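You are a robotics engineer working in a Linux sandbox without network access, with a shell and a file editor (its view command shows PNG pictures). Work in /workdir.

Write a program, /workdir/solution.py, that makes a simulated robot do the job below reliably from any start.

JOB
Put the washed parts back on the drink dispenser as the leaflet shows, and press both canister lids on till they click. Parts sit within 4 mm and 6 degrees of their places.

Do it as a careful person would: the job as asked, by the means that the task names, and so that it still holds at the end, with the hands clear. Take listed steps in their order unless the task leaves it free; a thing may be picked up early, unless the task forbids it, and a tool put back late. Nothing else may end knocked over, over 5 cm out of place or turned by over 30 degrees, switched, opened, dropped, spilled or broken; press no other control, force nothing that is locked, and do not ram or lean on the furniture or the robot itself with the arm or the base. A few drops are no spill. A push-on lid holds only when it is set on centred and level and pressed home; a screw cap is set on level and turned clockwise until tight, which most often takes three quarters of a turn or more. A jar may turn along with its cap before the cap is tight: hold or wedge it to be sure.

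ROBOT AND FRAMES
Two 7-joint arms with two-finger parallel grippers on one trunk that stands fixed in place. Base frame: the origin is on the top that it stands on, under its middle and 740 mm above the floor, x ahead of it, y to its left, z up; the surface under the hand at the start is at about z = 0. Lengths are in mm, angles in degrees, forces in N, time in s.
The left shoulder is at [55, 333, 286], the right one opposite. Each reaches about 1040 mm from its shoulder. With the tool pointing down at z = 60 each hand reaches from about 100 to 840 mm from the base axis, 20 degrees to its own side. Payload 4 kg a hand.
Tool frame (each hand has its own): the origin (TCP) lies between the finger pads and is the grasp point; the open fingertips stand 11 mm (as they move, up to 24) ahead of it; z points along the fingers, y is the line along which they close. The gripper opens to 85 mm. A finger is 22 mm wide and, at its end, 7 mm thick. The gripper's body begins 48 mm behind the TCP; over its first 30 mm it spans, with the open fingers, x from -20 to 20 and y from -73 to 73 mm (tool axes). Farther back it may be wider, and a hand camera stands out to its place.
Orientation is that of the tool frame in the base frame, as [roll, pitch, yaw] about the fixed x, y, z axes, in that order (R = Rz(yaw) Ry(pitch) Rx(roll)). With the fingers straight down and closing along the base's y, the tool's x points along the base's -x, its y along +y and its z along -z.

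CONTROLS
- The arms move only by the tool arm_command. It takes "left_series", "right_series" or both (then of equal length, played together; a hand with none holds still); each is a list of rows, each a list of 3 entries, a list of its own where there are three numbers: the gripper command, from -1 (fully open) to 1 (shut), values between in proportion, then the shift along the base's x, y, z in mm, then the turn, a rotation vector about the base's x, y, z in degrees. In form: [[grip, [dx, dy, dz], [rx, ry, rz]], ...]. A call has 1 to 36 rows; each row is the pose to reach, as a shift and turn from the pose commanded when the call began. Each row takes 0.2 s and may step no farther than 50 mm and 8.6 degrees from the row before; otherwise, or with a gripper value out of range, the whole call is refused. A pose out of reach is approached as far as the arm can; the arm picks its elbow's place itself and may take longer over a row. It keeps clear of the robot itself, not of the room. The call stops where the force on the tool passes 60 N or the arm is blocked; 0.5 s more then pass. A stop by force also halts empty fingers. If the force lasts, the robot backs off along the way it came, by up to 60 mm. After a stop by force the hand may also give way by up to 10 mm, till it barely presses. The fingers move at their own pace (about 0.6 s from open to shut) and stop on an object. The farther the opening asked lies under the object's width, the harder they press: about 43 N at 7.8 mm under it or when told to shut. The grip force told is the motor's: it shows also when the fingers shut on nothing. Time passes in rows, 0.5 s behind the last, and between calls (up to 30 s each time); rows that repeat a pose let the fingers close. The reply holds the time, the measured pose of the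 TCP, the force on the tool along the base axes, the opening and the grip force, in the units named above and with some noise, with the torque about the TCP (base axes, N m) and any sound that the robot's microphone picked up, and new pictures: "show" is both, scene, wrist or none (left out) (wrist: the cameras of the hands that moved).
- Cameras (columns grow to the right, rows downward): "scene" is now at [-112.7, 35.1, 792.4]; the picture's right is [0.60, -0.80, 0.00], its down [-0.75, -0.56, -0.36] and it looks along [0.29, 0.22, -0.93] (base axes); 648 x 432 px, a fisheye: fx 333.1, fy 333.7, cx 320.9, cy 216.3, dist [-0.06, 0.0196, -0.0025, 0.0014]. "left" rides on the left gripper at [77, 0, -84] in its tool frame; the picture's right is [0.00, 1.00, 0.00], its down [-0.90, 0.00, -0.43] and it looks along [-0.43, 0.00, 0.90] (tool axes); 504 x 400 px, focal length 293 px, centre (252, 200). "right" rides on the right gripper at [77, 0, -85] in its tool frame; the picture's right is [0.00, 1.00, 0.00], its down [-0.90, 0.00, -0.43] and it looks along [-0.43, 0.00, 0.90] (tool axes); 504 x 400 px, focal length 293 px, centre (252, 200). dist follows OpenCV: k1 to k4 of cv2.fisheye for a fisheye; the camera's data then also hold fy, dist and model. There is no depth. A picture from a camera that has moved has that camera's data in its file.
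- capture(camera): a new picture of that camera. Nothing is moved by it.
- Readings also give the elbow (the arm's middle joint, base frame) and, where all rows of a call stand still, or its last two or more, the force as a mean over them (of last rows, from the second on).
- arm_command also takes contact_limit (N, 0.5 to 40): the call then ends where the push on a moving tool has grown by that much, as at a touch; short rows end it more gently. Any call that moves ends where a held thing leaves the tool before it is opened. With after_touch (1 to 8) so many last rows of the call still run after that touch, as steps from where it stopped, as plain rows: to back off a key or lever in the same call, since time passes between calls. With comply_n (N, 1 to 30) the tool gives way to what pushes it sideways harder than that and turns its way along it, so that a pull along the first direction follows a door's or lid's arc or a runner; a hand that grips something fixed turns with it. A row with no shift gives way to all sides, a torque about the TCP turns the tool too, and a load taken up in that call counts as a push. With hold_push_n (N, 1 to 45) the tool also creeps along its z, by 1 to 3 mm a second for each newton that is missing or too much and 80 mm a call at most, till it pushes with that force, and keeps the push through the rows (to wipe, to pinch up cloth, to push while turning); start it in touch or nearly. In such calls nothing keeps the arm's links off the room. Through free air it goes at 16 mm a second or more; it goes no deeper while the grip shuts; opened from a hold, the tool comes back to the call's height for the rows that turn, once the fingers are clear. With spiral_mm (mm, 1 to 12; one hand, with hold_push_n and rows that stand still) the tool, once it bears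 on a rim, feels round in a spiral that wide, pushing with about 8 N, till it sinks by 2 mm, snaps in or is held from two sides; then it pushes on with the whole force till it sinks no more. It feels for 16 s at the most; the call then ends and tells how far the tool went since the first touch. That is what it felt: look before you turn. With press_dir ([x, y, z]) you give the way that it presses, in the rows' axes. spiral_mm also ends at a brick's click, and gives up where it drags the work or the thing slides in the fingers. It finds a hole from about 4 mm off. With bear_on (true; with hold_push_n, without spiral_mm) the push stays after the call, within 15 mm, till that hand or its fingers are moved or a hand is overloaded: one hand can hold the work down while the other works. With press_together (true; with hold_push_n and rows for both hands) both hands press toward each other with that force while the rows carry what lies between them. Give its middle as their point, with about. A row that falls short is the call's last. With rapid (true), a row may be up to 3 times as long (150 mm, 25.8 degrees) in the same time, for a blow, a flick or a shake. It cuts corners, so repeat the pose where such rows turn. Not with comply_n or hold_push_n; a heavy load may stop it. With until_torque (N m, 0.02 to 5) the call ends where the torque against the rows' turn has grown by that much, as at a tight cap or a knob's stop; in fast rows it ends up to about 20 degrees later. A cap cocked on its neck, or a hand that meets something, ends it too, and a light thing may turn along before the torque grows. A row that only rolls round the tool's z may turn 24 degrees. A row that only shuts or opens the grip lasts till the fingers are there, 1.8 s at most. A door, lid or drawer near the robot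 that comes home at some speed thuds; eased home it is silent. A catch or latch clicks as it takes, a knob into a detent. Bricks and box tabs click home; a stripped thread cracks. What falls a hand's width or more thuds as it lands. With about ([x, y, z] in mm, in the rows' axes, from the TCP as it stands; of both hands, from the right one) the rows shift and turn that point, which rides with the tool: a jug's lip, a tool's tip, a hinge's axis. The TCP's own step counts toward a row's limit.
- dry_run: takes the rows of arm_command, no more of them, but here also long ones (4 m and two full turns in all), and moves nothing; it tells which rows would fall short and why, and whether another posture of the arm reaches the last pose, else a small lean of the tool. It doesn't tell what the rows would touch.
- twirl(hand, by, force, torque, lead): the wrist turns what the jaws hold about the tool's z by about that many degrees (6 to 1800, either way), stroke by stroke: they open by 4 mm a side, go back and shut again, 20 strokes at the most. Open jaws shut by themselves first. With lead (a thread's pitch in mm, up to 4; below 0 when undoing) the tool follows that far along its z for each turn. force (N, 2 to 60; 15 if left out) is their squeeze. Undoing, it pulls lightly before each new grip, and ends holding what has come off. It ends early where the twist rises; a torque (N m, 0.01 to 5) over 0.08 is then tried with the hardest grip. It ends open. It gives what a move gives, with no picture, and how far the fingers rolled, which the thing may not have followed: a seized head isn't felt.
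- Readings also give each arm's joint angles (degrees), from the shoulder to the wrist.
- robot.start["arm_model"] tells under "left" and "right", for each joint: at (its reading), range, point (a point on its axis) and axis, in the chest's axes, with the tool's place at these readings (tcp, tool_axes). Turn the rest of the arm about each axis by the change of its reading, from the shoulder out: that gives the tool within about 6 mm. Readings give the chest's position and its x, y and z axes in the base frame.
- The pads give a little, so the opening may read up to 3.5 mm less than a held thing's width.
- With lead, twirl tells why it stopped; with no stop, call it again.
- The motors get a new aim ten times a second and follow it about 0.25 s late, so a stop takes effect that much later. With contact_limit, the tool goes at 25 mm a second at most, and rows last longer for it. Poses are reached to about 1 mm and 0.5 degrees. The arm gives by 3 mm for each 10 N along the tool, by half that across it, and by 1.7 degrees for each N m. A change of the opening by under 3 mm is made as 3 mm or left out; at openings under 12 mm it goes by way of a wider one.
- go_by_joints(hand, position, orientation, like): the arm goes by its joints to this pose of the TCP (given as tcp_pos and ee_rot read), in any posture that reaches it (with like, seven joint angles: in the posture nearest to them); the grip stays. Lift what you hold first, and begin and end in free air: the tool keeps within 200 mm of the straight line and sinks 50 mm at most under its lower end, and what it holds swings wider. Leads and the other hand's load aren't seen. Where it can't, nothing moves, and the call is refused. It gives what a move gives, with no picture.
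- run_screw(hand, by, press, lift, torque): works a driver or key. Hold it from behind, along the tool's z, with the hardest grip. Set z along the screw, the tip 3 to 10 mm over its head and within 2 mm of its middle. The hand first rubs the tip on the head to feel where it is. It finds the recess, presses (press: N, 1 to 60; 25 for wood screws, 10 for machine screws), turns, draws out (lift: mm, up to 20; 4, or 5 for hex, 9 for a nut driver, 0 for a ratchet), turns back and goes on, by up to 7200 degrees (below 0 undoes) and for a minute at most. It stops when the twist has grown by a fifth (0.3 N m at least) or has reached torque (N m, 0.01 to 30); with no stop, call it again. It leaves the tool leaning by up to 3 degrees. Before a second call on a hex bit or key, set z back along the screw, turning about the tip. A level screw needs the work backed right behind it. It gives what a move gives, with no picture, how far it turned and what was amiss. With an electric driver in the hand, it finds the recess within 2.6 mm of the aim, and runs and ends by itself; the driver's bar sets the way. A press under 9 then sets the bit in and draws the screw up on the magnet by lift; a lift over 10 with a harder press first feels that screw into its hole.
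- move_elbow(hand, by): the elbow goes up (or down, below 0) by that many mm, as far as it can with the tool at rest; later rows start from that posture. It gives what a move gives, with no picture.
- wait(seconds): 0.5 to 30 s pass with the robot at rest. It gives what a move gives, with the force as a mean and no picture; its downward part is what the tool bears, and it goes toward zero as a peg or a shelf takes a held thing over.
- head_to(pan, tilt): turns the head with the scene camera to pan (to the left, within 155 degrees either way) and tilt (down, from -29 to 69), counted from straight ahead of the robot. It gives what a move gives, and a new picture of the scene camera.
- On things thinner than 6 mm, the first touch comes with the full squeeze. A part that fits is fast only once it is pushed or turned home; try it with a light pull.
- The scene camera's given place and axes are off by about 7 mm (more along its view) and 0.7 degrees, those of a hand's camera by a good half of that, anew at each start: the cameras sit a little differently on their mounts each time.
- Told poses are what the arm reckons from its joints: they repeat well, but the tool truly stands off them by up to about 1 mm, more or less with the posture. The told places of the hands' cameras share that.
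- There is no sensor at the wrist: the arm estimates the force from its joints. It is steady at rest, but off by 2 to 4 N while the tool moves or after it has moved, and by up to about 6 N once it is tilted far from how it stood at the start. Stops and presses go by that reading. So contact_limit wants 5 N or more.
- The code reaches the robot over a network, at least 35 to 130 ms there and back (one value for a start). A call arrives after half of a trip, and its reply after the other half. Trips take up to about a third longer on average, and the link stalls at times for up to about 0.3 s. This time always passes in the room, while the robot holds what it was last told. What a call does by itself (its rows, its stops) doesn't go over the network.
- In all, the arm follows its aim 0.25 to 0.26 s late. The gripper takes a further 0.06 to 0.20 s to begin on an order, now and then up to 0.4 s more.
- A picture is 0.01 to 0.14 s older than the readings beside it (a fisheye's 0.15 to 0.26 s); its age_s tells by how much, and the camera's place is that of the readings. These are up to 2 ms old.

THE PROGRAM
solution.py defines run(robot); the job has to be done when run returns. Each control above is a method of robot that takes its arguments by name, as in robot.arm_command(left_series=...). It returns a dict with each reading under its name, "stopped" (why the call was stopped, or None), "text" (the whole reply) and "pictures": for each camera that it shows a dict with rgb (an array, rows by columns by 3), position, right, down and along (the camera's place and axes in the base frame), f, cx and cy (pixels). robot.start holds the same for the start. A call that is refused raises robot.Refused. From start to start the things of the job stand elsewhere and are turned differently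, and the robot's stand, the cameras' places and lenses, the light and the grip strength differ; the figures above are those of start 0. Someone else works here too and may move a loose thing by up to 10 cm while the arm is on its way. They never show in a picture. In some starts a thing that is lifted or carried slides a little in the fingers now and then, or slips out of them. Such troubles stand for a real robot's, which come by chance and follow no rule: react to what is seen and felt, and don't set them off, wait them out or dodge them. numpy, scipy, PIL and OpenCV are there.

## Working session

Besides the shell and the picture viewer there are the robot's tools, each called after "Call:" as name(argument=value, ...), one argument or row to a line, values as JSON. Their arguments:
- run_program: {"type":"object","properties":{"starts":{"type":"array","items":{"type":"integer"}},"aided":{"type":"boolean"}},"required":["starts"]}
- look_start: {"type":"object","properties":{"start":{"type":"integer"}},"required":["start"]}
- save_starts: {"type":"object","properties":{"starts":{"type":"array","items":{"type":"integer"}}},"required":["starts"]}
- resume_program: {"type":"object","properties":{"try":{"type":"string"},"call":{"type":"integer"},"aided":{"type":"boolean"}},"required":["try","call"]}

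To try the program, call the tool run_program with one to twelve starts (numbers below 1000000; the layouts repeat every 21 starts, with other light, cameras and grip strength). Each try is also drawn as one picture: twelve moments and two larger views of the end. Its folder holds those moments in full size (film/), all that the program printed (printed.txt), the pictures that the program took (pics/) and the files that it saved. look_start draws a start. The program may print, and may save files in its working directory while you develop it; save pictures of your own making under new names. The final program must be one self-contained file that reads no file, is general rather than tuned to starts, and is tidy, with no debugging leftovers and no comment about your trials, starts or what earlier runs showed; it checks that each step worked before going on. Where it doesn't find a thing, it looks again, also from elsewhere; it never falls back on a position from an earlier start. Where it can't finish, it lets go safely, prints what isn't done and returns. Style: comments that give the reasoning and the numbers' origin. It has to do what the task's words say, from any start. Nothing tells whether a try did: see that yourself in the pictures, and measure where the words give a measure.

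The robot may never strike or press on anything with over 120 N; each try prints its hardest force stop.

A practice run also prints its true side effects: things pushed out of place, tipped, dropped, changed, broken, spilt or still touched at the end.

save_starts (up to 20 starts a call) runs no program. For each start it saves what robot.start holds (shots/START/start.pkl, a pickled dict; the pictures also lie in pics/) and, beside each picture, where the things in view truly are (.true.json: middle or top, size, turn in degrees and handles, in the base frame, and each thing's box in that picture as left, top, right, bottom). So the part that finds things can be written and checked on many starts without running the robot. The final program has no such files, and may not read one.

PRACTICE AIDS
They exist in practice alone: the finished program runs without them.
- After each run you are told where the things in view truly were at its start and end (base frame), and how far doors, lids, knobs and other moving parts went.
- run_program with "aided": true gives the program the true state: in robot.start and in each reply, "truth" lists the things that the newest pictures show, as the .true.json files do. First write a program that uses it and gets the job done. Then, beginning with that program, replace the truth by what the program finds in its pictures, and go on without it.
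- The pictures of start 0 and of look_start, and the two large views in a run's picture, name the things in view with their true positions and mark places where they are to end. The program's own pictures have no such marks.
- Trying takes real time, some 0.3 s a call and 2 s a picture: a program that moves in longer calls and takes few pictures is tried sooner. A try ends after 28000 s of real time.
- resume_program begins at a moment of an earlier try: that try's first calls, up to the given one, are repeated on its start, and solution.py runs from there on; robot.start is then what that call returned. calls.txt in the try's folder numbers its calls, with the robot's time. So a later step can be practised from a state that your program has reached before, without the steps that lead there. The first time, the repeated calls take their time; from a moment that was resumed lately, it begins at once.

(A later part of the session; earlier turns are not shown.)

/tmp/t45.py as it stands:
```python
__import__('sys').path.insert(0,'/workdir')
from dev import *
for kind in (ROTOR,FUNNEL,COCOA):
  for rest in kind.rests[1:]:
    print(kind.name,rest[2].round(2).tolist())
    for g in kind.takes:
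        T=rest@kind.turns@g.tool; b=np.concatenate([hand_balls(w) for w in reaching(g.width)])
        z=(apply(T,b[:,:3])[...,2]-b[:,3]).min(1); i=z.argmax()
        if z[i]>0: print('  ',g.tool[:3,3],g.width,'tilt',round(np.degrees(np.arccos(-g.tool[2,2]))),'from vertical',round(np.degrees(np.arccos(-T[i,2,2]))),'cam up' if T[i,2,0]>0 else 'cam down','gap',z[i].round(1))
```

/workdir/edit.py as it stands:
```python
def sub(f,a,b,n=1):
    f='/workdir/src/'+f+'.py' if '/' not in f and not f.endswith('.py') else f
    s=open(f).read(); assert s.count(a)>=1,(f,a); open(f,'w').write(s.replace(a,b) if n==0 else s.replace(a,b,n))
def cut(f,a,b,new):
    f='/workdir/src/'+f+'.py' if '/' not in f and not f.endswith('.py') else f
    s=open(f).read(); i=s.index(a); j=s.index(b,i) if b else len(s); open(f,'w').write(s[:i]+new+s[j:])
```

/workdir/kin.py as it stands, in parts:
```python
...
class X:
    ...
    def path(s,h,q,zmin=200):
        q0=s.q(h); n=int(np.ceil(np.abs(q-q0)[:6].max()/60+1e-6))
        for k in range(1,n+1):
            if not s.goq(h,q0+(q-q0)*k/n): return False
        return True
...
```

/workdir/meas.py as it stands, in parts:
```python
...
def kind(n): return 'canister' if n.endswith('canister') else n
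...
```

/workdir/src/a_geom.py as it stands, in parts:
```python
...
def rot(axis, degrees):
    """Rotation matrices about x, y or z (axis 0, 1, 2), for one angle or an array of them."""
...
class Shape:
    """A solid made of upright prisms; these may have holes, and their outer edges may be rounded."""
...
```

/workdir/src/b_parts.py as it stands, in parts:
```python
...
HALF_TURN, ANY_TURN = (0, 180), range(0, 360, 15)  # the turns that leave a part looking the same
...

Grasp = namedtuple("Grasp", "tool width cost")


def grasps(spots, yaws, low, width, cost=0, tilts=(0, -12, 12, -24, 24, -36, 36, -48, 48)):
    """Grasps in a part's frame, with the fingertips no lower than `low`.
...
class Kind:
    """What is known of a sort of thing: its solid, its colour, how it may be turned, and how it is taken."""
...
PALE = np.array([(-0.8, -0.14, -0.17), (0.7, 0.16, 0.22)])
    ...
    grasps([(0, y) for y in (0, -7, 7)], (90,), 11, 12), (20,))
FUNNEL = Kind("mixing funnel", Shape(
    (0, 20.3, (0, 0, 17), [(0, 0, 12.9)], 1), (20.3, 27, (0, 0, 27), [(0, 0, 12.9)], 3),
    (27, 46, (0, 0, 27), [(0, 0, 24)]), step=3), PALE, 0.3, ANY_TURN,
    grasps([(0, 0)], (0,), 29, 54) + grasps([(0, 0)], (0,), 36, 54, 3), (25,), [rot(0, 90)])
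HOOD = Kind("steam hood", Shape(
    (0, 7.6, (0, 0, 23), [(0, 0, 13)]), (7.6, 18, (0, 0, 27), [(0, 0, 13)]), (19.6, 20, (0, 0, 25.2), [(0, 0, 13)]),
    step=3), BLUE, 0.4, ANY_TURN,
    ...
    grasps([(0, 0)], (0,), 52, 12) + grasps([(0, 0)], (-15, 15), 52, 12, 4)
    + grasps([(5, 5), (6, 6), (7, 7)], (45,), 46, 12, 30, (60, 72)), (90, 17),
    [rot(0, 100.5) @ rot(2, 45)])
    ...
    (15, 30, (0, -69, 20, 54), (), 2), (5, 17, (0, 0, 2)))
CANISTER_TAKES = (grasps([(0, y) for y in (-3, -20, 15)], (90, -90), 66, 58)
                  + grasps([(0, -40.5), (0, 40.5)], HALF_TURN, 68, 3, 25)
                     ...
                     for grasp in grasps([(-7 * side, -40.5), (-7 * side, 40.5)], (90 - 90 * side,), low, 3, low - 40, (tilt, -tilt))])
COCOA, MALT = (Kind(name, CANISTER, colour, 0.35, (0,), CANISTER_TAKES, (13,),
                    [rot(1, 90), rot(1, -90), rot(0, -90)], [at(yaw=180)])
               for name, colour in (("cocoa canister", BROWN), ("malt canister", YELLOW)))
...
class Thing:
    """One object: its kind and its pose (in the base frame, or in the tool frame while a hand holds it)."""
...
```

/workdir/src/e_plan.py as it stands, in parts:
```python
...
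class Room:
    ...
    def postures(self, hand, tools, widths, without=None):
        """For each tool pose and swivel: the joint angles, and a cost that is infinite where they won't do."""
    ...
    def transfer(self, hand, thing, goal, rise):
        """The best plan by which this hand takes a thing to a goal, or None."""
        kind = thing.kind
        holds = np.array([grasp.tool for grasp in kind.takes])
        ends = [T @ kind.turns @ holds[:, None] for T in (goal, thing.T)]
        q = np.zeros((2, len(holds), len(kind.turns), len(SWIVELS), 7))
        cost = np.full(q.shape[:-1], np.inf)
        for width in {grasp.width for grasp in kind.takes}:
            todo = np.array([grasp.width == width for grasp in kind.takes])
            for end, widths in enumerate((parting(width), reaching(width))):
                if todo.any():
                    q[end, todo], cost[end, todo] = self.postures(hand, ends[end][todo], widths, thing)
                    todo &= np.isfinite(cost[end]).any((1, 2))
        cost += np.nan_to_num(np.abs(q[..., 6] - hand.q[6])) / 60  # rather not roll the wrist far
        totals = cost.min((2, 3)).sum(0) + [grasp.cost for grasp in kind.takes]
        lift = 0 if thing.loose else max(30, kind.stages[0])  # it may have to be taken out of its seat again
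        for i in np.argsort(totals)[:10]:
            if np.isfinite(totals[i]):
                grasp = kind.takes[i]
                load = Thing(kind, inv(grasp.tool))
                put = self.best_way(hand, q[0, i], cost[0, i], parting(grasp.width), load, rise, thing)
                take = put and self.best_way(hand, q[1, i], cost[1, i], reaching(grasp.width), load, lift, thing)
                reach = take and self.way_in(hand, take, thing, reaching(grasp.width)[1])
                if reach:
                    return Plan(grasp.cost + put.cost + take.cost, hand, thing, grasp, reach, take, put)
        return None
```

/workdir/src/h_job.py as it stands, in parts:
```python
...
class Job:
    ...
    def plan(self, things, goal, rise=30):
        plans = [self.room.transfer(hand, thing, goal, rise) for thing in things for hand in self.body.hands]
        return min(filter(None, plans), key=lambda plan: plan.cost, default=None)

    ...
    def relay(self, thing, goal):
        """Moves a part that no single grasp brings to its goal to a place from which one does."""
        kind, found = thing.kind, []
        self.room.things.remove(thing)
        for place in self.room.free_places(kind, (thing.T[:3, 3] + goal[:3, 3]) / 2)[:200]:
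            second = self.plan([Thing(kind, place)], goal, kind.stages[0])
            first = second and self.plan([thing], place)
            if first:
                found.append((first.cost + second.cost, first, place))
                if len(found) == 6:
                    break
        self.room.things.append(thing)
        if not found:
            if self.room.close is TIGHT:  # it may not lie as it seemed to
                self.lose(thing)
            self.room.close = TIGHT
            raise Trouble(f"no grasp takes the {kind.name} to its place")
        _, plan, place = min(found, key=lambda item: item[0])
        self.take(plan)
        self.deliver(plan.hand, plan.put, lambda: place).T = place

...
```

```bash
cd /workdir && cat > /tmp/e9.py <<'EOF'
import sys; sys.path.insert(0,'/workdir')
from edit import *
cut('b_parts','''FUNNEL = Kind(''','''HOOD = Kind(''','''FUNNEL = Kind("mixing funnel", Shape(
    (0, 20.3, (0, 0, 17), [(0, 0, 12.9)], 1), (20.3, 27, (0, 0, 27), [(0, 0, 12.9)], 3),
    (27, 46, (0, 0, 27), [(0, 0, 24)]), step=3), PALE, 0.3, ANY_TURN,
    grasps([(0, 0)], (0,), 29, 54) + grasps([(0, 0)], (0,), 36, 54, 3) + grasps([(0, 0)], (0,), 24, 54, 0, RIGHTING),
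    (25,), [rot(0, 90), rot(0, 66)])
''')
sub('b_parts','''grasps([(5, 5), (6, 6), (7, 7)], (45,), 46, 12, 30, (60, 72))''','''grasps([(4, 4), (5.5, 5.5), (7, 7)], (45,), 46, 12, 0, RIGHTING)''')
cut('b_parts','''CANISTER_TAKES =''','''COCOA, MALT =''','''END_WALLS = np.array([(0, -40.5), (0, 40.5)])
CANISTER_TAKES = (grasps([(0, y) for y in (-3, -20, 15)], (90, -90), 66, 58) + grasps(END_WALLS, HALF_TURN, 68, 3, 25)
                  + grasps([(0, -10)], (-90,), 45, 58, 0, RIGHTING)
                  + grasps(END_WALLS - (7, 0), (0,), 73, 3, 30, RIGHTING)
                  + grasps(END_WALLS + (7, 0), (180,), 73, 3, 30, RIGHTING))
''')
sub('b_parts','''Grasp = namedtuple("Grasp", "tool width cost")
''','''Grasp = namedtuple("Grasp", "tool width cost")
RIGHTING = (48, 60, 72, 84, 96)  # tilts that take a part from above when it lies on its side
''')
cut('e_plan','''        for width in {grasp.width''','''        cost += np.nan_to_num(np.abs(q[..., 6] - hand.q[6])) / 60  # rather''','''        from_above = (ends[1][..., 2, 2] < -0.55).any(1)
        for width in {grasp.width for grasp in kind.takes}:
            todo = from_above & [grasp.width == width for grasp in kind.takes]
            for end in (0, 1) if thing.loose else (1, 0):  # the harder end first
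                if todo.any():
                    widths = (parting, reaching)[end](width)
                    q[end, todo], cost[end, todo] = self.postures(hand, ends[end][todo], widths, thing)
                    todo &= np.isfinite(cost[end]).any((1, 2))
''')
cut('h_job','''            second = self.plan([Thing(kind, place)]''','''                found.append((first.cost''','''            first = self.plan([thing], place)
            second = first and self.plan([Thing(kind, place)], goal, kind.stages[0])
            if second:
''')
EOF
python3 /tmp/e9.py && python3 /tmp/t45.py | grep -v "vertical [6-9]" ; time timeout 560 python3 /tmp/t44.py "range(0,21,2)" 0 rotor,funnel,cocoa
```

```text
powder rotor [0.7, 0.7, -0.18, 21.76]
   [12.3 12.3 67.8] 12 tilt 60 from vertical 40 cam down gap 1.8
   [13.1 13.1 64. ] 12 tilt 72 from vertical 28 cam down gap 2.5
   [13.5 13.5 59.5] 12 tilt 84 from vertical 17 cam down gap 3.8
   [13.5 13.5 54.4] 12 tilt 96 from vertical 5 cam down gap 5.6
   [13.8 13.8 67.8] 12 tilt 60 from vertical 40 cam down gap 3.9
   [14.6 14.6 64. ] 12 tilt 72 from vertical 28 cam down gap 4.6
   [15.  15.  59.5] 12 tilt 84 from vertical 17 cam down gap 5.9
   [15.  15.  54.4] 12 tilt 96 from vertical 5 cam down gap 7.6
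   [15.3 15.3 67.8] 12 tilt 60 from vertical 40 cam down gap 6.0
   [16.1 16.1 64. ] 12 tilt 72 from vertical 28 cam down gap 6.7
   [16.5 16.5 59.5] 12 tilt 84 from vertical 17 cam down gap 7.9
   [16.5 16.5 54.4] 12 tilt 96 from vertical 5 cam down gap 9.7
mixing funnel [0.0, 1.0, 0.0, 26.99]
   [-5.5  0.  52. ] 54 tilt 36 from vertical 54 cam up gap 12.6
   [ 5.5  0.  52. ] 54 tilt 36 from vertical 54 cam down gap 0.6
   [-7.   0.  50.8] 54 tilt 48 from vertical 42 cam up gap 12.6
   [ 7.   0.  50.8] 54 tilt 48 from vertical 42 cam down gap 12.6
   [-5.5  0.  59. ] 54 tilt 36 from vertical 54 cam up gap 12.6
   [ 5.5  0.  59. ] 54 tilt 36 from vertical 54 cam down gap 0.6
   [-7.   0.  57.8] 54 tilt 48 from vertical 42 cam up gap 12.6
   [ 7.   0.  57.8] 54 tilt 48 from vertical 42 cam down gap 12.6
   [ 7.   0.  45.8] 54 tilt 48 from vertical 42 cam down gap 12.6
   [ 8.1  0.  43.7] 54 tilt 60 from vertical 30 cam down gap 13.0
   [ 8.9  0.  40.8] 54 tilt 72 from vertical 18 cam down gap 13.9
mixing funnel [0.0, 0.91, 0.41, 16.4]
   [-2.   0.  51.3] 54 tilt 12 from vertical 54 cam up gap 19.1
   [ 2.   0.  51.3] 54 tilt 12 from vertical 54 cam down gap 7.1
   [-3.8  0.  52.1] 54 tilt 24 from vertical 42 cam up gap 19.7
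   [ 3.8  0.  52.1] 54 tilt 24 from vertical 42 cam down gap 19.7
   [-5.5  0.  52. ] 54 tilt 36 from vertical 30 cam up gap 20.4
   [ 5.5  0.  52. ] 54 tilt 36 from vertical 30 cam down gap 20.4
   [-7.   0.  50.8] 54 tilt 48 from vertical 18 cam up gap 21.4
   [ 7.   0.  50.8] 54 tilt 48 from vertical 18 cam down gap 21.4
   [-2.   0.  58.3] 54 tilt 12 from vertical 54 cam up gap 22.0
   [ 2.   0.  58.3] 54 tilt 12 from vertical 54 cam down gap 9.9
   [-3.8  0.  59.1] 54 tilt 24 from vertical 42 cam up gap 22.5
   [ 3.8  0.  59.1] 54 tilt 24 from vertical 42 cam down gap 22.5
   [-5.5  0.  59. ] 54 tilt 36 from vertical 30 cam up gap 23.3
   [ 5.5  0.  59. ] 54 tilt 36 from vertical 30 cam down gap 23.3
   [-7.   0.  57.8] 54 tilt 48 from vertical 18 cam up gap 24.3
   [ 7.   0.  57.8] 54 tilt 48 from vertical 18 cam down gap 24.3
   [ 7.   0.  45.8] 54 tilt 48 from vertical 18 cam down gap 19.4
   [ 9.4  0.  37.1] 54 tilt 84 from vertical 18 cam up gap 18.0
   [ 9.4  0.  32.8] 54 tilt 96 from vertical 30 cam up gap 16.1
cocoa canister [-1.0, 0.0, 0.0, 29.0]
   [ -7.8 -40.5  94.2] 3 tilt 36 from vertical 54 cam up gap 14.6
   [ -7.8 -40.5  94.2] 3 tilt 36 from vertical 54 cam down gap 4.9
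   [-7.8 40.5 94.2] 3 tilt 36 from vertical 54 cam up gap 14.6
   [-7.8 40.5 94.2] 3 tilt 36 from vertical 54 cam down gap 4.9
   [ -2.9 -40.5  97.5] 3 tilt 48 from vertical 42 cam down gap 7.6
   [-2.9 40.5 97.5] 3 tilt 48 from vertical 42 cam down gap 7.6
cocoa canister [1.0, 0.0, 0.0, 29.0]
   [  7.8 -40.5  94.2] 3 tilt 36 from vertical 54 cam down gap 4.9
   [  7.8 -40.5  94.2] 3 tilt 36 from vertical 54 cam up gap 14.6
   [ 7.8 40.5 94.2] 3 tilt 36 from vertical 54 cam down gap 4.9
   [ 7.8 40.5 94.2] 3 tilt 36 from vertical 54 cam up gap 14.6
   [  2.9 -40.5  97.5] 3 tilt 48 from vertical 42 cam down gap 7.6
   [ 2.9 40.5 97.5] 3 tilt 48 from vertical 42 cam down gap 7.6
cocoa canister [0.0, -1.0, 0.0, 42.0]
   [-0.  -8.  88.3] 58 tilt 36 from vertical 54 cam up gap 30.6
   [-0.  -9.4 87.3] 58 tilt 48 from vertical 42 cam up gap 30.6
   [ 0.  -8.  88.3] 58 tilt 36 from vertical 54 cam down gap 18.1
   [ 0.  -9.4 87.3] 58 tilt 48 from vertical 42 cam down gap 30.6
   [ -0.  -25.   88.3] 58 tilt 36 from vertical 54 cam up gap 47.6
   [ -0.  -26.4  87.3] 58 tilt 48 from vertical 42 cam up gap 47.6
   [  0.  -25.   88.3] 58 tilt 36 from vertical 54 cam down gap 35.1
   [  0.  -26.4  87.3] 58 tilt 48 from vertical 42 cam down gap 47.6
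   [-0.  10.  88.3] 58 tilt 36 from vertical 54 cam up gap 12.6
   [-0.   8.6 87.3] 58 tilt 48 from vertical 42 cam up gap 12.6
   [ 0.  10.  88.3] 58 tilt 36 from vertical 54 cam down gap 0.1
   [ 0.   8.6 87.3] 58 tilt 48 from vertical 42 cam down gap 12.6
   [  0.  -16.4  66.3] 58 tilt 48 from vertical 42 cam down gap 37.6
   [  0.  -17.4  64.3] 58 tilt 60 from vertical 30 cam down gap 38.0
   [  0.  -18.1  61.5] 58 tilt 72 from vertical 18 cam down gap 38.9
('funnel', 0) {'relay': 5, 'direct': 8, 'notake': 5, 'fail': 3} tilts {48: 5, 36: 2, None: 8, 72: 5, 60: 1} time [0.9 8.9]
('funnel', 1) {'direct': 19, 'relay': 1, 'notake': 1} tilts {36: 1, 12: 9, 24: 3, 72: 2, 60: 1, 48: 4, None: 1} time [0.6 4.6]
('canister', 0) {'direct': 4, 'notake': 6, 'fail': 1} tilts {36: 4, None: 7} time [  0.2 154.3]
('canister', 1) {'notake': 4, 'fail': 3, 'direct': 4} tilts {None: 7, 48: 2, 36: 2} time [ 0.3 83.8]
('canister', 2) {'relay': 4, 'notake': 2, 'direct': 3, 'fail': 2} tilts {36: 3, None: 4, 48: 2, 72: 1, 84: 1} time [3.  5.6]
('rotor', 0) {'relay': 14, 'fail': 4, 'notake': 4} tilts {84: 3, None: 8, 60: 7, 72: 4} time [ 2.8 65.1]
real	4m48.259s
user	9m28.323s
sys	0m0.460s
```

```bash
cd /workdir && wc -l src/* && cat build.sh && cat src/z_dev.py
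```

```text
   199 src/a_geom.py
   180 src/b_parts.py
    77 src/c_arm.py
   249 src/d_vision.py
   265 src/e_plan.py
   146 src/f_body.py
   294 src/g_find.py
   349 src/h_job.py
    78 src/z_dev.py
  1837 total
#!/bin/sh
cd /workdir
if [ "$1" = final ]; then cat src/[a-y]_*.py > solution.py; else cat src/[a-z]_*.py > solution.py; fi
python3 -m py_compile solution.py
import pickle, time, os
np.set_printoptions(precision=1, suppress=True, linewidth=200)
LOG = open('log.txt', 'w')
def log(*a): LOG.write(' '.join(map(str, a)).replace('np.float64', '').replace('array', '').replace('([', '[').replace('])', ']') + '\n'); LOG.flush()
class Spy:
    def __init__(s, robot):
        s._r = robot; s.start = robot.start; s.Refused = robot.Refused; s.n = 0; s.truth = robot.start.get('truth'); s.t0 = time.time()
    def __getattr__(s, name):
        def call(**k):
            short = {a: (f'{len(v)} rows to {v[-1][0]:.2f} {np.array(v[-1][1])} {np.array(v[-1][2])}' if a.endswith('series') else np.array(v) if isinstance(v, list) else v) for a, v in k.items() if a != 'show'}
            try: r = getattr(s._r, name)(**k)
            except s.Refused as e:
                log('  REFUSED', name, short, e); raise
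            s.n += 1
            h = k.get('hand') or ('left' if 'left_series' in k else 'right' if 'right_series' in k else None)
            log(f'  #{s.n} {time.time()-s.t0:.0f}s t={r.get("time")}', name, *[f'{a}={v}' for a, v in short.items()], *(['->', np.array(r[h + '_tcp_pos']), 'q', np.array(r[h + '_joint angles']).round(), 'w', r[h + '_gripper_width'], 'F', np.array(r[h + '_wrist_force'])] if h else []), r.get('stopped') or '', *re.findall('heard:.*', r['text']))
            if r.get('pictures'): s.truth = r.get('truth')
            s.last = r
            return r
        return call
_view = Body.view
NV = [0]
def view(self, picture, hand=None):
    v = _view(self, picture, hand); v.n = NV[0]; NV[0] += 1
    side = [hand.side if hand else 'scene']
    pickle.dump(dict(picture=picture, told=v.told, side=side[0], mount=v.mount.T, balls=v.balls, fingers=hand and (hand.width, v.fingers[0].T), truth=self.robot.truth, things=[(t.kind.name, t.T, t.seat) for t in self.room.things],
                     grasp=hand and hand.grasp and tuple(hand.grasp), hands=[(h.side, h.q, h.tool, h.width, h.load and (h.load.kind.name, h.load.T)) for h in self.hands]), open(f'v{v.n:03d}.pkl', 'wb'))
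    log('  view', v.n, side[0], v.eye)
    return v
Body.view = view
_print = print
def print(*a, **k):
    if 'file' in k: return _print(*a, **k)
    log('>>', *a)
def true_pose(t):
    T = at(*t['centre'][:2], t.get('foot_top_z', [0])[0], t['yaw'])
    return T @ at(0, 27) if t['name'] in ('cocoa canister', 'malt canister') else T
def versus(robot, thing, T=None):
    T = thing.T if T is None else T
    c = [t for t in robot.truth or [] if t['name'].endswith(thing.kind.name)]
    if not c: return None
    t = min(c, key=lambda t: norm(true_pose(t)[:3, 3] - T[:3, 3]))
    return difference(thing.kind.nearest_turn(true_pose(t), T), T)[[0, 1, 2, 5]], t['tilt']
def wrap(cls, name, after):
    f = getattr(cls, name)
    def g(self, *a, **k):
        t0 = time.time(); r = f(self, *a, **k); after(self, r, time.time() - t0, *a); return r
    setattr(cls, name, g)
wrap(Scout, 'leaflet_in', lambda s, r, dt, *a: log('leaflet', r[0], r[1] and r[1].T[:3, 3]))
wrap(Scout, 'sightings', lambda s, r, dt, *a: log(f'sightings {dt:.1f}s', [(t.kind.name.split()[-1], round(float(w), 1), t.T[:2, 3].round().tolist()) for w, t in r]))
wrap(Scout, 'find_all', lambda s, r, dt: log('FOUND', *[f'\n   {t.kind.name} {t.T[:3, 3]} {yaw_of(t.T):.1f}' for t in s.room.things], *[difference(np.eye(4), h.mount.T).round(2).tolist() for h in s.body.hands]))
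wrap(Scout, 'refresh', lambda s, r, dt, v, t=None: t and log(f'refresh {dt:.1f}s', r, t.kind.name, t.T[:3, 3], np.array(v.support(t, s.room.things)).round(2).tolist(), versus(s.body.robot, t)))
wrap(Job, 'plan', lambda s, r, dt, *a: r and log(f'PLAN {dt:.1f}s', r and (r.hand.side, r.thing.kind.name, round(float(r.cost)), r.grasp.tool[:3, 3], r.grasp.tool[:3, 2].round(2).tolist(), r.take.joints[0], r.put.joints[0])))
wrap(Job, 'preview', lambda s, r, dt, p, b: log('preview', *[(t.kind.name.split()[-1], (versus(s.body.robot, t) or [0])[0]) for t in b]))
wrap(Job, 'measure', lambda s, r, dt, h, b=(): log(f'measure {dt:.1f}s in hand', inv(h.load.T)[:3, 3], Rotation.from_matrix(h.load.T[:3, :3]).as_euler('zxy', degrees=True), 'err', versus(s.body.robot, h.load, h.tool @ h.load.T), *[(t.kind.name.split()[-1], (versus(s.body.robot, t) or [0])[0]) for t in b]))
_run = run
def run(robot):
    pickle.dump(robot.start, open('start.pkl', 'wb'))
    _run(Spy(robot))
wrap(Scout, 'fallen_in', lambda s, r, dt, *a: log(f'fallen {dt:.1f}s', round(float(r[0]), 2), r[1] and (r[1].T[:3, 3], r[1].T[:3, 2].round(2).tolist(), versus(s.body.robot, r[1]))))
DROPS = {"mixing funnel": (1, 60, 30), "cocoa canister": (0, 55, 30), "malt canister": (1, 55, 30), "powder rotor": (1, 50, 30)}
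_take = Job.take
def take(self, plan):
    _take(self, plan)
    how = DROPS.pop(plan.thing.kind.name, None)
    if how:
        b, h = self.body, plan.hand
        if how == 'mid':
            path = self.room.route(h, plan.put.joints[-1], whole=False)
            b.travel(h, path[0] if len(path) > 1 else (h.q + path[0]) / 2)
        if how == 'put': b.travel(h, plan.put.joints[-1])
        if isinstance(how, tuple):
            T = h.tool @ pose(rot(how[0], how[1]))
            low = min(apply(T @ h.load.T, h.load.shape.hull)[:, 2].min(), (apply(T, hand_balls(85)[:, :3])[:, 2] - hand_balls(85)[:, 3]).min())
            b.glide(h, [T, shifted(T, (0, 0, min(0, how[2] - low)))], contact_limit=8)
        log('>> FORCED DROP', how, h.tool[:3, 3])
        b.grip(h, h.grasped + 12); b.grip(h, 0)
Job.take = take
```

```bash
cd /workdir && cat src/a_geom.py src/b_parts.py
```

```text
"""Puts the washed parts back on the drink dispenser, in the order of its leaflet.

Every part has a small solid model. The models are found in the pictures by their edges, they keep
the arms clear of the room, and they are measured again in the hand just before a part is set down.
Lengths are in mm, angles in degrees, forces in N; poses are 4 x 4 matrices.
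"""
import itertools
import re
from collections import namedtuple
from contextlib import suppress

import cv2
import numpy as np
from numpy.linalg import inv, norm
from scipy.sparse.csgraph import dijkstra
from scipy.spatial.transform import Rotation


class Trouble(Exception):
    """A step did not work out; the caller may look again and retry."""


# ---------------------------------------------------------------------------------- geometry

def rot(axis, degrees):
    """Rotation matrices about x, y or z (axis 0, 1, 2), for one angle or an array of them."""
    angle = np.radians(degrees)
    i, j = (axis + 1) % 3, (axis + 2) % 3
    R = np.zeros(np.shape(angle) + (3, 3))
    R[..., axis, axis] = 1
    R[..., i, i] = R[..., j, j] = np.cos(angle)
    R[..., j, i] = np.sin(angle)
    R[..., i, j] = -np.sin(angle)
    return R


def pose(R, p=(0, 0, 0)):
    R, p = np.asarray(R, float), np.asarray(p, float)
    T = np.zeros(np.broadcast_shapes(R.shape[:-2], p.shape[:-1]) + (4, 4))
    T[..., :3, :3], T[..., :3, 3], T[..., 3, 3] = R, p, 1
    return T


def at(x=0, y=0, z=0, yaw=0):
    return pose(rot(2, yaw), np.stack(np.broadcast_arrays(x, y, z), -1))


def shifted(T, by):
    return pose(T[..., :3, :3], T[..., :3, 3] + by)


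def apply(T, points):
    return points @ np.swapaxes(T[..., :3, :3], -1, -2) + T[..., None, :3, 3]


def nudge(six):
    """The pose for a shift and a rotation vector."""
    six = np.asarray(six, float)
    return pose(Rotation.from_rotvec(six[..., 3:], degrees=True).as_matrix(), six[..., :3])


def difference(A, B):
    """Shift and rotation vector that lead from pose A to pose B, in the axes they are given in."""
    turn = Rotation.from_matrix(B[:3, :3] @ A[:3, :3].T).as_rotvec(degrees=True)
    return np.r_[B[:3, 3] - A[:3, 3], turn]


def near(A, B, shift, turn):
    off = difference(A, B)
    return norm(off[:3]) < shift and norm(off[3:]) < turn


def yaw_of(T):
    return np.degrees(np.arctan2(T[1, 0], T[0, 0]))


def outline_distance(outline, xy):
    """Signed distance to a circle (x, y, radius) or a rectangle (x, y, width, depth)."""
    dx, dy = xy[..., 0] - outline[0], xy[..., 1] - outline[1]
    if len(outline) == 3:
        return np.hypot(dx, dy) - outline[2]
    return corner_distance(np.abs(dx) - outline[2] / 2, np.abs(dy) - outline[3] / 2)


def corner_distance(a, b):
    """Signed distance to the overlap of two regions at right angles, from the distances to each."""
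    return np.hypot(np.maximum(a, 0), np.maximum(b, 0)) + np.minimum(np.maximum(a, b), 0)


Prism = namedtuple("Prism", "bottom top outline holes rounding", defaults=((), 0))


class Shape:
    """A solid made of upright prisms; these may have holes, and their outer edges may be rounded."""

    def __init__(self, *prisms, step=4.0):
        self.prisms = [Prism(z0, z1, np.array(outline, float), [np.array(hole, float) for hole in holes], rounding)
                       for z0, z1, outline, holes, rounding in itertools.starmap(Prism, prisms)]
        self.step = step
        runs = [run for z0, z1, outline, holes, rounding in self.prisms for curve in (outline, *holes)
                for run in self._edge_runs(curve, z0, z1, rounding * (curve is outline))]
        points, tangents, rounding = (np.concatenate(part) for part in zip(*runs))
        # A true edge has solid in one or three of the four quadrants round it; seams have two or four.
        u = np.where(np.abs(tangents[:, 2:]) > 0.5, [1.0, 0, 0], [0, 0, 1.0])
        quadrants = np.array([(a * u, b * np.cross(tangents, u)) for a in (-1, 1) for b in (-1, 1)])
        solid = self.distance(points + 0.2 * quadrants.sum(1)) < 0
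        true = solid.sum(0) % 2 == 1
        self.points, self.tangents = points[true], tangents[true]
        self.rounding = (rounding * (solid.sum(0) == 1))[true, None]
        self.faces = -quadrants[solid.argmax(0), :, np.arange(len(points))][true]  # outward normals
        low, high = self.points.min(0), self.points.max(0)
        self.middle, self.half = (low + high) / 2, (high - low) / 2
        # A thinned set of the edge points stands for the part in collision checks.
        self.hull = self.points[np.unique(np.round(self.points / 16), axis=0, return_index=True)[1]]

    def _spread(self, length, trim=0, least=1):
        """Even shares of a length, with its ends left out."""
        count = max(least, round(length / self.step))
        return (trim + (np.arange(count) + 0.5) / count * (length - 2 * trim)) / length

    def _edge_runs(self, curve, z0, z1, rounding):
        if len(curve) == 3:
            turn = rot(2, 360 * self._spread(2 * np.pi * curve[2], least=10))
            return [(turn[..., 0] * curve[2] + [*curve[:2], z], turn[..., 1], np.full(len(turn), rounding))
                    for z in (z0, z1)]
        corners = curve[:2] + np.array([[-1, -1], [1, -1], [1, 1], [-1, 1]]) * curve[2:] / 2
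        runs = []
        for a, b in zip(corners, np.roll(corners, 1, 0)):
            for start, end in (((*a, z0), (*b, z0)), ((*a, z1), (*b, z1)), ((*a, z0), (*a, z1))):
                way = np.subtract(end, start)
                along = self._spread(norm(way), min(rounding, norm(way) / 2))[:, None]
                runs.append((start + along * way, np.ones_like(along) * way / norm(way), np.full(len(along), rounding)))
        return runs

    def distance(self, points):
        nearest = np.inf
        for z0, z1, outline, holes, _ in self.prisms:
            flat = outline_distance(outline, points)
            for hole in holes:
                flat = np.maximum(flat, -outline_distance(hole, points))
            rise = np.abs(points[..., 2] - (z0 + z1) / 2) - (z1 - z0) / 2
            nearest = np.minimum(nearest, corner_distance(flat, rise))
        return nearest

    def gap(self, T, balls):
        """The least gap to some balls (x, y, z, radius) whose frame has one pose or many."""
        return (self.distance(apply(T, balls[:, :3])) - balls[:, 3]).min()

    def hides(self, points, eye, grow=-0.12):
        """Whether the solid, grown by a margin, lies between each point and the eye."""
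        ray = eye - points
        ray[np.abs(ray) < 1e-9] = 1e-9
        hidden = np.zeros(len(points), bool)
        for z0, z1, outline, holes, _ in self.prisms:
            a, b = (z0 - grow - points[:, 2]) / ray[:, 2], (z1 + grow - points[:, 2]) / ray[:, 2]
            enter, leave = np.maximum(np.minimum(a, b), 0), np.minimum(np.maximum(a, b), 1)
            p, d = points[:, :2] - outline[:2], ray[:, :2]
            if len(outline) == 3:
                square = (d * d).sum(1)
                mid = -(p * d).sum(1) / square
                half = np.sqrt(np.maximum(mid ** 2 - ((p * p).sum(1) - (outline[2] + grow) ** 2) / square, 0))
                enter, leave = np.maximum(enter, mid - half), np.minimum(leave, mid + half)
            else:
                a, b = (-outline[2:] / 2 - grow - p) / d, (outline[2:] / 2 + grow - p) / d
                enter = np.maximum(enter, np.minimum(a, b).max(1))
                leave = np.minimum(leave, np.maximum(a, b).min(1))
            hit = np.flatnonzero(leave > enter)
            for hole in holes:
                ends = points[hit] + np.stack([enter[hit], leave[hit]])[..., None] * ray[hit]
                hit = hit[outline_distance(hole, ends).max(0) > -grow]
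            hidden[hit] = True
        return hidden

    def edges(self, eye):
        """Points and tangents of the edges, and of the outlines of round sides, that show from the eye.

        A rounded edge shows where the line of sight grazes it. Seen from the front it is only a soft
        change of shade, so its tangents are made short, which makes them count for less.
        """
        facing = (self.faces * (eye - self.points)[:, None]).sum(2)
        soft = (facing > 0).all(1, keepdims=True)
        normal = (np.where(soft, 1, np.abs(facing[:, ::-1]) + 1e-9)[..., None] * self.faces).sum(1)
        inward = self.rounding * (normal / norm(normal, axis=1, keepdims=True) - self.faces.sum(1))
        points, tangents = [self.points], [self.tangents / (1 + soft * self.rounding)]
        for z0, z1, outline, _, rounding in self.prisms:
            if len(outline) == 3:
                dx, dy = eye[:2] - outline[:2]
                z = z0 + self._spread(z1 - z0, rounding) * (z1 - z0)
                for side in (-1, 1):
                    angle = np.arctan2(dy, dx) + side * np.arccos(outline[2] / max(outline[2], np.hypot(dx, dy)))
                    xy = outline[:2] + outline[2] * np.array([np.cos(angle), np.sin(angle)])
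                    points.append(np.c_[np.tile(xy, (len(z), 1)), z])
                    tangents.append(np.tile([0, 0, 1.0], (len(z), 1)))
        points, tangents = np.concatenate(points), np.concatenate(tangents)
        shown = ~self.hides(points, eye)
        points[:len(inward)] += inward
        return points[shown], tangents[shown]


# ---------------------------------------------------------------------------------- the gripper and the parts

OPEN = 85.0
HALF_TURN, ANY_TURN = (0, 180), range(0, 360, 15)  # the turns that leave a part looking the same
DOWN = np.diag([-1.0, 1, -1])  # the tool with its fingers straight down, closing along y


def fingertip(width):
    """How far the fingertips stand ahead of the TCP: they ride on 57.5 mm links, 11 ahead when open."""
    return np.sqrt(57.5 ** 2 - (width / 2 - 5.7) ** 2) - 33


def hand_balls(width):
    """Balls (x, y, z, radius) that fill the hand, in the tool frame, at an opening."""
    tip, half = fingertip(width), width / 2
    crank = np.radians(46 * (1 - width / OPEN))  # the linkage's outer crank swings 46 degrees in all
    knuckle = np.array([30.6 + 32 * np.cos(crank - 0.19), -83.5 + 32 * np.sin(crank - 0.19)])
    elbow = np.array([half + 22, tip - 51])
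    finger = [(x, half + 3.5, tip - 3.5, 3.5) for x in (-8, 0, 8)]
    finger += [(x, half + r, tip - back, r) for back, r, xs in
               ((12, 6.5, (-5, 5)), (22, 9, (-3, 3)), (34, 12.5, (0,)), (47, 11, (-9, 9))) for x in xs]
    finger += [(x, *(elbow + share * (knuckle - elbow)), 11) for share in (0, 0.6, 1) for x in (-9, 9)]
    finger += [(0, 24, -70, 23)]
    half_body = [(x, 11, z, 8) for x in (-44, 72, 95) for z in (-90, -112)]  # cable block, camera
    half_body += [(59, 31, -152, 22)]  # sensor housing
    axis = [(0, 0, z, 42) for z in (-105, -140, -175, -210, -245, -280)] + [(55, 0, -152, 22), (50, 0, -110, 14)]
    one_side = np.array(finger + half_body, float)
    return np.concatenate([one_side, one_side * [1, -1, 1, 1], axis])


def reaching(width):
    """Openings on the way to a grasp: shut on the part, and with 8 mm to spare on each side."""
    return [width, max(width + 16, 22)]


def parting(width):
    """Openings at a seat: shut on the part, and just free of it (the jaws take no opening under 12)."""
    return [width, max(width + 6, 14)]


Grasp = namedtuple("Grasp", "tool width cost")
RIGHTING = (48, 60, 72, 84, 96)  # tilts that take a part from above when it lies on its side


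def grasps(spots, yaws, low, width, cost=0, tilts=(0, -12, 12, -24, 24, -36, 36, -48, 48)):
    """Grasps in a part's frame, with the fingertips no lower than `low`.

    The hand may lean about its closing line; the pads (22 wide) then move over so that their lower
    corner still covers the spot. Upright grasps near the middle cost least.
    """
    found = []
    for (x, y), yaw, tilt in itertools.product(spots, yaws, tilts):
        R = rot(2, yaw) @ DOWN @ rot(1, tilt)
        tip = np.array([x + 11 * R[0, 2], y + 11 * R[1, 2], low + 11 * abs(R[2, 0])])
        along = abs(rot(2, yaw)[:2, 0] @ (x, y))
        found.append(Grasp(pose(R, tip - R[:, 2] * fingertip(width)), width, cost + abs(tilt) / 2 + along / 3))
    return found


class Kind:
    """What is known of a sort of thing: its solid, its colour, how it may be turned, and how it is taken."""

    def __init__(self, name, shape, colour=None, least=0.4, turns=(0,), takes=(), stages=(), sides=(), mistakes=()):
        self.name, self.shape, self.colour, self.least, self.stages = name, shape, colour, least, stages
        self.mistakes = mistakes  # moves that leave most of its edges where they were
        self.turns, self.round = at(yaw=np.array(turns)), turns is ANY_TURN
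        # Yaws to try in a search: close enough that no edge is more than 3 mm from one of them.
        step = np.degrees(6 / norm(shape.half[:2]))
        self.yaws = [0] if self.round else np.arange(0, 360 / len(turns), max(step, 3))
        # The ways in which it may come to rest after a fall: upright, or on one of some sides.
        self.rests = [pose(R, (0, 0, -(shape.points @ R[2]).min())) for R in (np.eye(3), *sides)]
        self.takes = [grasp for grasp in takes if shape.gap(grasp.tool, hand_balls(reaching(grasp.width)[1])) > 1]

    def nearest_turn(self, goal, T):
        """Of the poses in which the part looks as it does at `goal`, the one nearest to pose T."""
        if self.round:
            return goal @ at(yaw=yaw_of(inv(goal) @ T))
        return min(goal @ self.turns, key=lambda turned: norm(difference(T, turned)[3:]))


def mirrored(*prisms):
    """The prisms, and their mirror images in x."""
    return [Prism(z0, z1, (side * outline[0], *outline[1:]), [(side * x, *rest) for x, *rest in holes], rounding)
            for z0, z1, outline, holes, rounding in itertools.starmap(Prism, prisms) for side in (-1, 1)]


# Colours, as the range of lightness, redness and blueness (logarithms, against the counter's).
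PALE = np.array([(-0.8, -0.14, -0.17), (0.7, 0.16, 0.22)])
DARK = np.array([(-2.0, -0.15, -0.15), (-0.45, 0.13, 0.25)])
BLUE = np.array([(-1.5, -1.2, 0.1), (0.3, -0.22, 0.8)])
BROWN = np.array([(-2.8, 0.12, -0.4), (-0.5, 0.7, 0)])
YELLOW = np.array([(-1.5, 0.1, -1.8), (0.2, 0.55, -0.42)])

# Sizes were measured on the parts' visible edges. Each frame has its origin under the middle of the
# part, and the axes that the part has on the dispenser: x to the right, y to the back. `stages` are the
# heights over its seat at which a part is about to enter something narrow, and is measured again.
DISPENSER = Kind("dispenser", Shape(
    (0, 12, (0, -1, 216, 216), (), 2.5), (12, 18, (0, -105, 174, 4), (), 0.8), (12, 165, (0, 55, 216, 104), (), 4),
    *mirrored((165, 173, (45, 55.5, 67, 93), [(45, 55.5, 61, 87)], 0.6), (12, 125, (98, -30.5, 20, 67), (), 1.5),
              (125, 139, (98, -32.5, 2.3))), step=6))
PAN = Kind("drip pan", Shape(
    (0, 2.5, (0, 0, 172.6, 102), (), 2.5), (2.5, 24, (0, 0, 172.6, 102), [(0, 0, 167.6, 97)], 1.3),
    *mirrored((5, 15.3, (81, 0, 5.6, 97))), step=5), DARK, 0.42, HALF_TURN,
    grasps([(x, -49.7) for x in (0, -20, 20, -40, 40, -58, 58)], HALF_TURN, 8, 2.5)
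    + grasps([(82, 0)], (90, -90), 6, 8, 30), (120, 12))
GRID = Kind("cup grid", Shape(
    (0, 4.8, (0, 0, 162, 91.6), [(11.15 * k, 0, 5.6, 80) for k in np.arange(-6.5, 7)]),
    (4.8, 21, (0, 0, 12, 36), (), 2.5), step=7), PALE, 0.45, HALF_TURN,
    grasps([(0, y) for y in (0, -2, 2, -3.5, 3.5, -5, 5, -7, 7, -10, 10)], (90,), 8, 12), (14,), mistakes=[at(11.15), at(-11.15)])
BRIDGE = Kind("bowl bridge", Shape(
    (0, 8, (0, 0, 216, 56), [(x, 0, r) for x, r in ((-45, 19.4), (45, 19.4), (-98, 3.5), (98, 3.5))], 0.8),
    (8, 26, (0, 0, 12, 36), (), 2)), PALE, 0.34, HALF_TURN,
    grasps([(0, y) for y in (0, -7, 7)], (90,), 11, 12), (20,))
FUNNEL = Kind("mixing funnel", Shape(
    (0, 20.3, (0, 0, 17), [(0, 0, 12.9)], 1), (20.3, 27, (0, 0, 27), [(0, 0, 12.9)], 3),
    (27, 46, (0, 0, 27), [(0, 0, 24)]), step=3), PALE, 0.3, ANY_TURN,
    grasps([(0, 0)], (0,), 29, 54) + grasps([(0, 0)], (0,), 36, 54, 3) + grasps([(0, 0)], (0,), 24, 54, 0, RIGHTING),
    (25,), [rot(0, 90), rot(0, 66)])
HOOD = Kind("steam hood", Shape(
    (0, 7.6, (0, 0, 23), [(0, 0, 13)]), (7.6, 18, (0, 0, 27), [(0, 0, 13)]), (19.6, 20, (0, 0, 25.2), [(0, 0, 13)]),
    step=3), BLUE, 0.4, ANY_TURN,
    grasps([(0, 0)], (0,), 9, 54), (13,))
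ROTOR = Kind("powder rotor", Shape(
    (0, 4.5, (0, 0, 21)), (4.5, 72.3, (0, 0, 6), (), 0.6), (18.2, 39.7, (0, 0, 40, 3), (), 0.9),
    (18.2, 39.7, (0, 0, 3, 40), (), 0.9), step=3), PALE, 0.27, range(0, 360, 90),
    grasps([(0, 0)], (0,), 52, 12) + grasps([(0, 0)], (-15, 15), 52, 12, 4)
    + grasps([(4, 4), (5.5, 5.5), (7, 7)], (45,), 46, 12, 0, RIGHTING), (90, 17),
    [rot(0, 100.5) @ rot(2, 45)])
CANISTER = Shape(
    (0, 5, (0, 0, 58, 84), (), 0.6), (5, 90, (0, 0, 58, 84), [(0, 0, 52, 78)], 0.6),
    (15, 30, (0, -69, 20, 54), (), 2), (5, 17, (0, 0, 2)))
END_WALLS = np.array([(0, -40.5), (0, 40.5)])
CANISTER_TAKES = (grasps([(0, y) for y in (-3, -20, 15)], (90, -90), 66, 58) + grasps(END_WALLS, HALF_TURN, 68, 3, 25)
                  + grasps([(0, -10)], (-90,), 45, 58, 0, RIGHTING)
                  + grasps(END_WALLS - (7, 0), (0,), 73, 3, 30, RIGHTING)
                  + grasps(END_WALLS + (7, 0), (180,), 73, 3, 30, RIGHTING))
COCOA, MALT = (Kind(name, CANISTER, colour, 0.35, (0,), CANISTER_TAKES, (13,),
                    [rot(1, 90), rot(1, -90), rot(0, -90)], [at(yaw=180)])
               for name, colour in (("cocoa canister", BROWN), ("malt canister", YELLOW)))
LID = Kind("canister lid", Shape(
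    (0, 7, (0, 0, 50, 76)), (7, 18.8, (0, 0, 58, 84), (), 3), step=3), DARK, 0.48, HALF_TURN,
    grasps([(0, y) for y in (0, -15, 15)], (90,), 9, 58), (12,))
# An A3 sheet that leans back on an easel; the solid's own z is the sheet's normal.
LEAFLET = Kind("leaflet", Shape((-3, 0, (0, 0, 420, 297)), step=10))
EASEL = pose(rot(0, 63), (0, -28.5, 132.5))

# The leaflet's steps: each part with its seat in the dispenser's frame.
STEPS = [(PAN, at(0, -50, 12)), (GRID, at(0, -50, 27.5)), (BRIDGE, at(0, -32.5, 125)),
         (FUNNEL, at(-45, -32.5, 113)), (FUNNEL, at(45, -32.5, 113)),
         (HOOD, at(-45, -32.5, 151)), (HOOD, at(45, -32.5, 151)),
         (COCOA, at(-45, 55.5, 165)), (MALT, at(45, 55.5, 165)),
         (ROTOR, at(-45, 55.5, 170)), (ROTOR, at(45, 55.5, 170)),
         (LID, at(-45, 55.5, 248)), (LID, at(45, 55.5, 248))]
RESTS_ON = {GRID: [PAN], FUNNEL: [BRIDGE], HOOD: [FUNNEL], ROTOR: [COCOA, MALT], LID: [COCOA, MALT]}


class Thing:
    """One object: its kind and its pose (in the base frame, or in the tool frame while a hand holds it)."""

    def __init__(self, kind, T, seat=None):
        self.kind, self.shape, self.T = kind, kind.shape, T
        self.seat = seat  # its pose in the dispenser's frame, once it has been put there

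    @property
    def loose(self):
        """Whether it stands upright on the counter."""
        return self.T[2, 3] < 1 and self.T[2, 2] > 0.9999

    def overlaps(self, other, margin=2):
        return any(a.shape.distance(apply(inv(a.T) @ b.T, b.shape.hull)).min() < margin
                   for a, b in ((self, other), (other, self)))


def pads(width, tool):
    """The two finger pads as a thing."""
    tip = fingertip(width)
    boxes = [(tip - 37.5, tip - 2, (0, side * (width + 7) / 2, 22, 7)) for side in (-1, 1)]
    return Thing(Kind("pads", Shape(*boxes, step=2)), tool)
```

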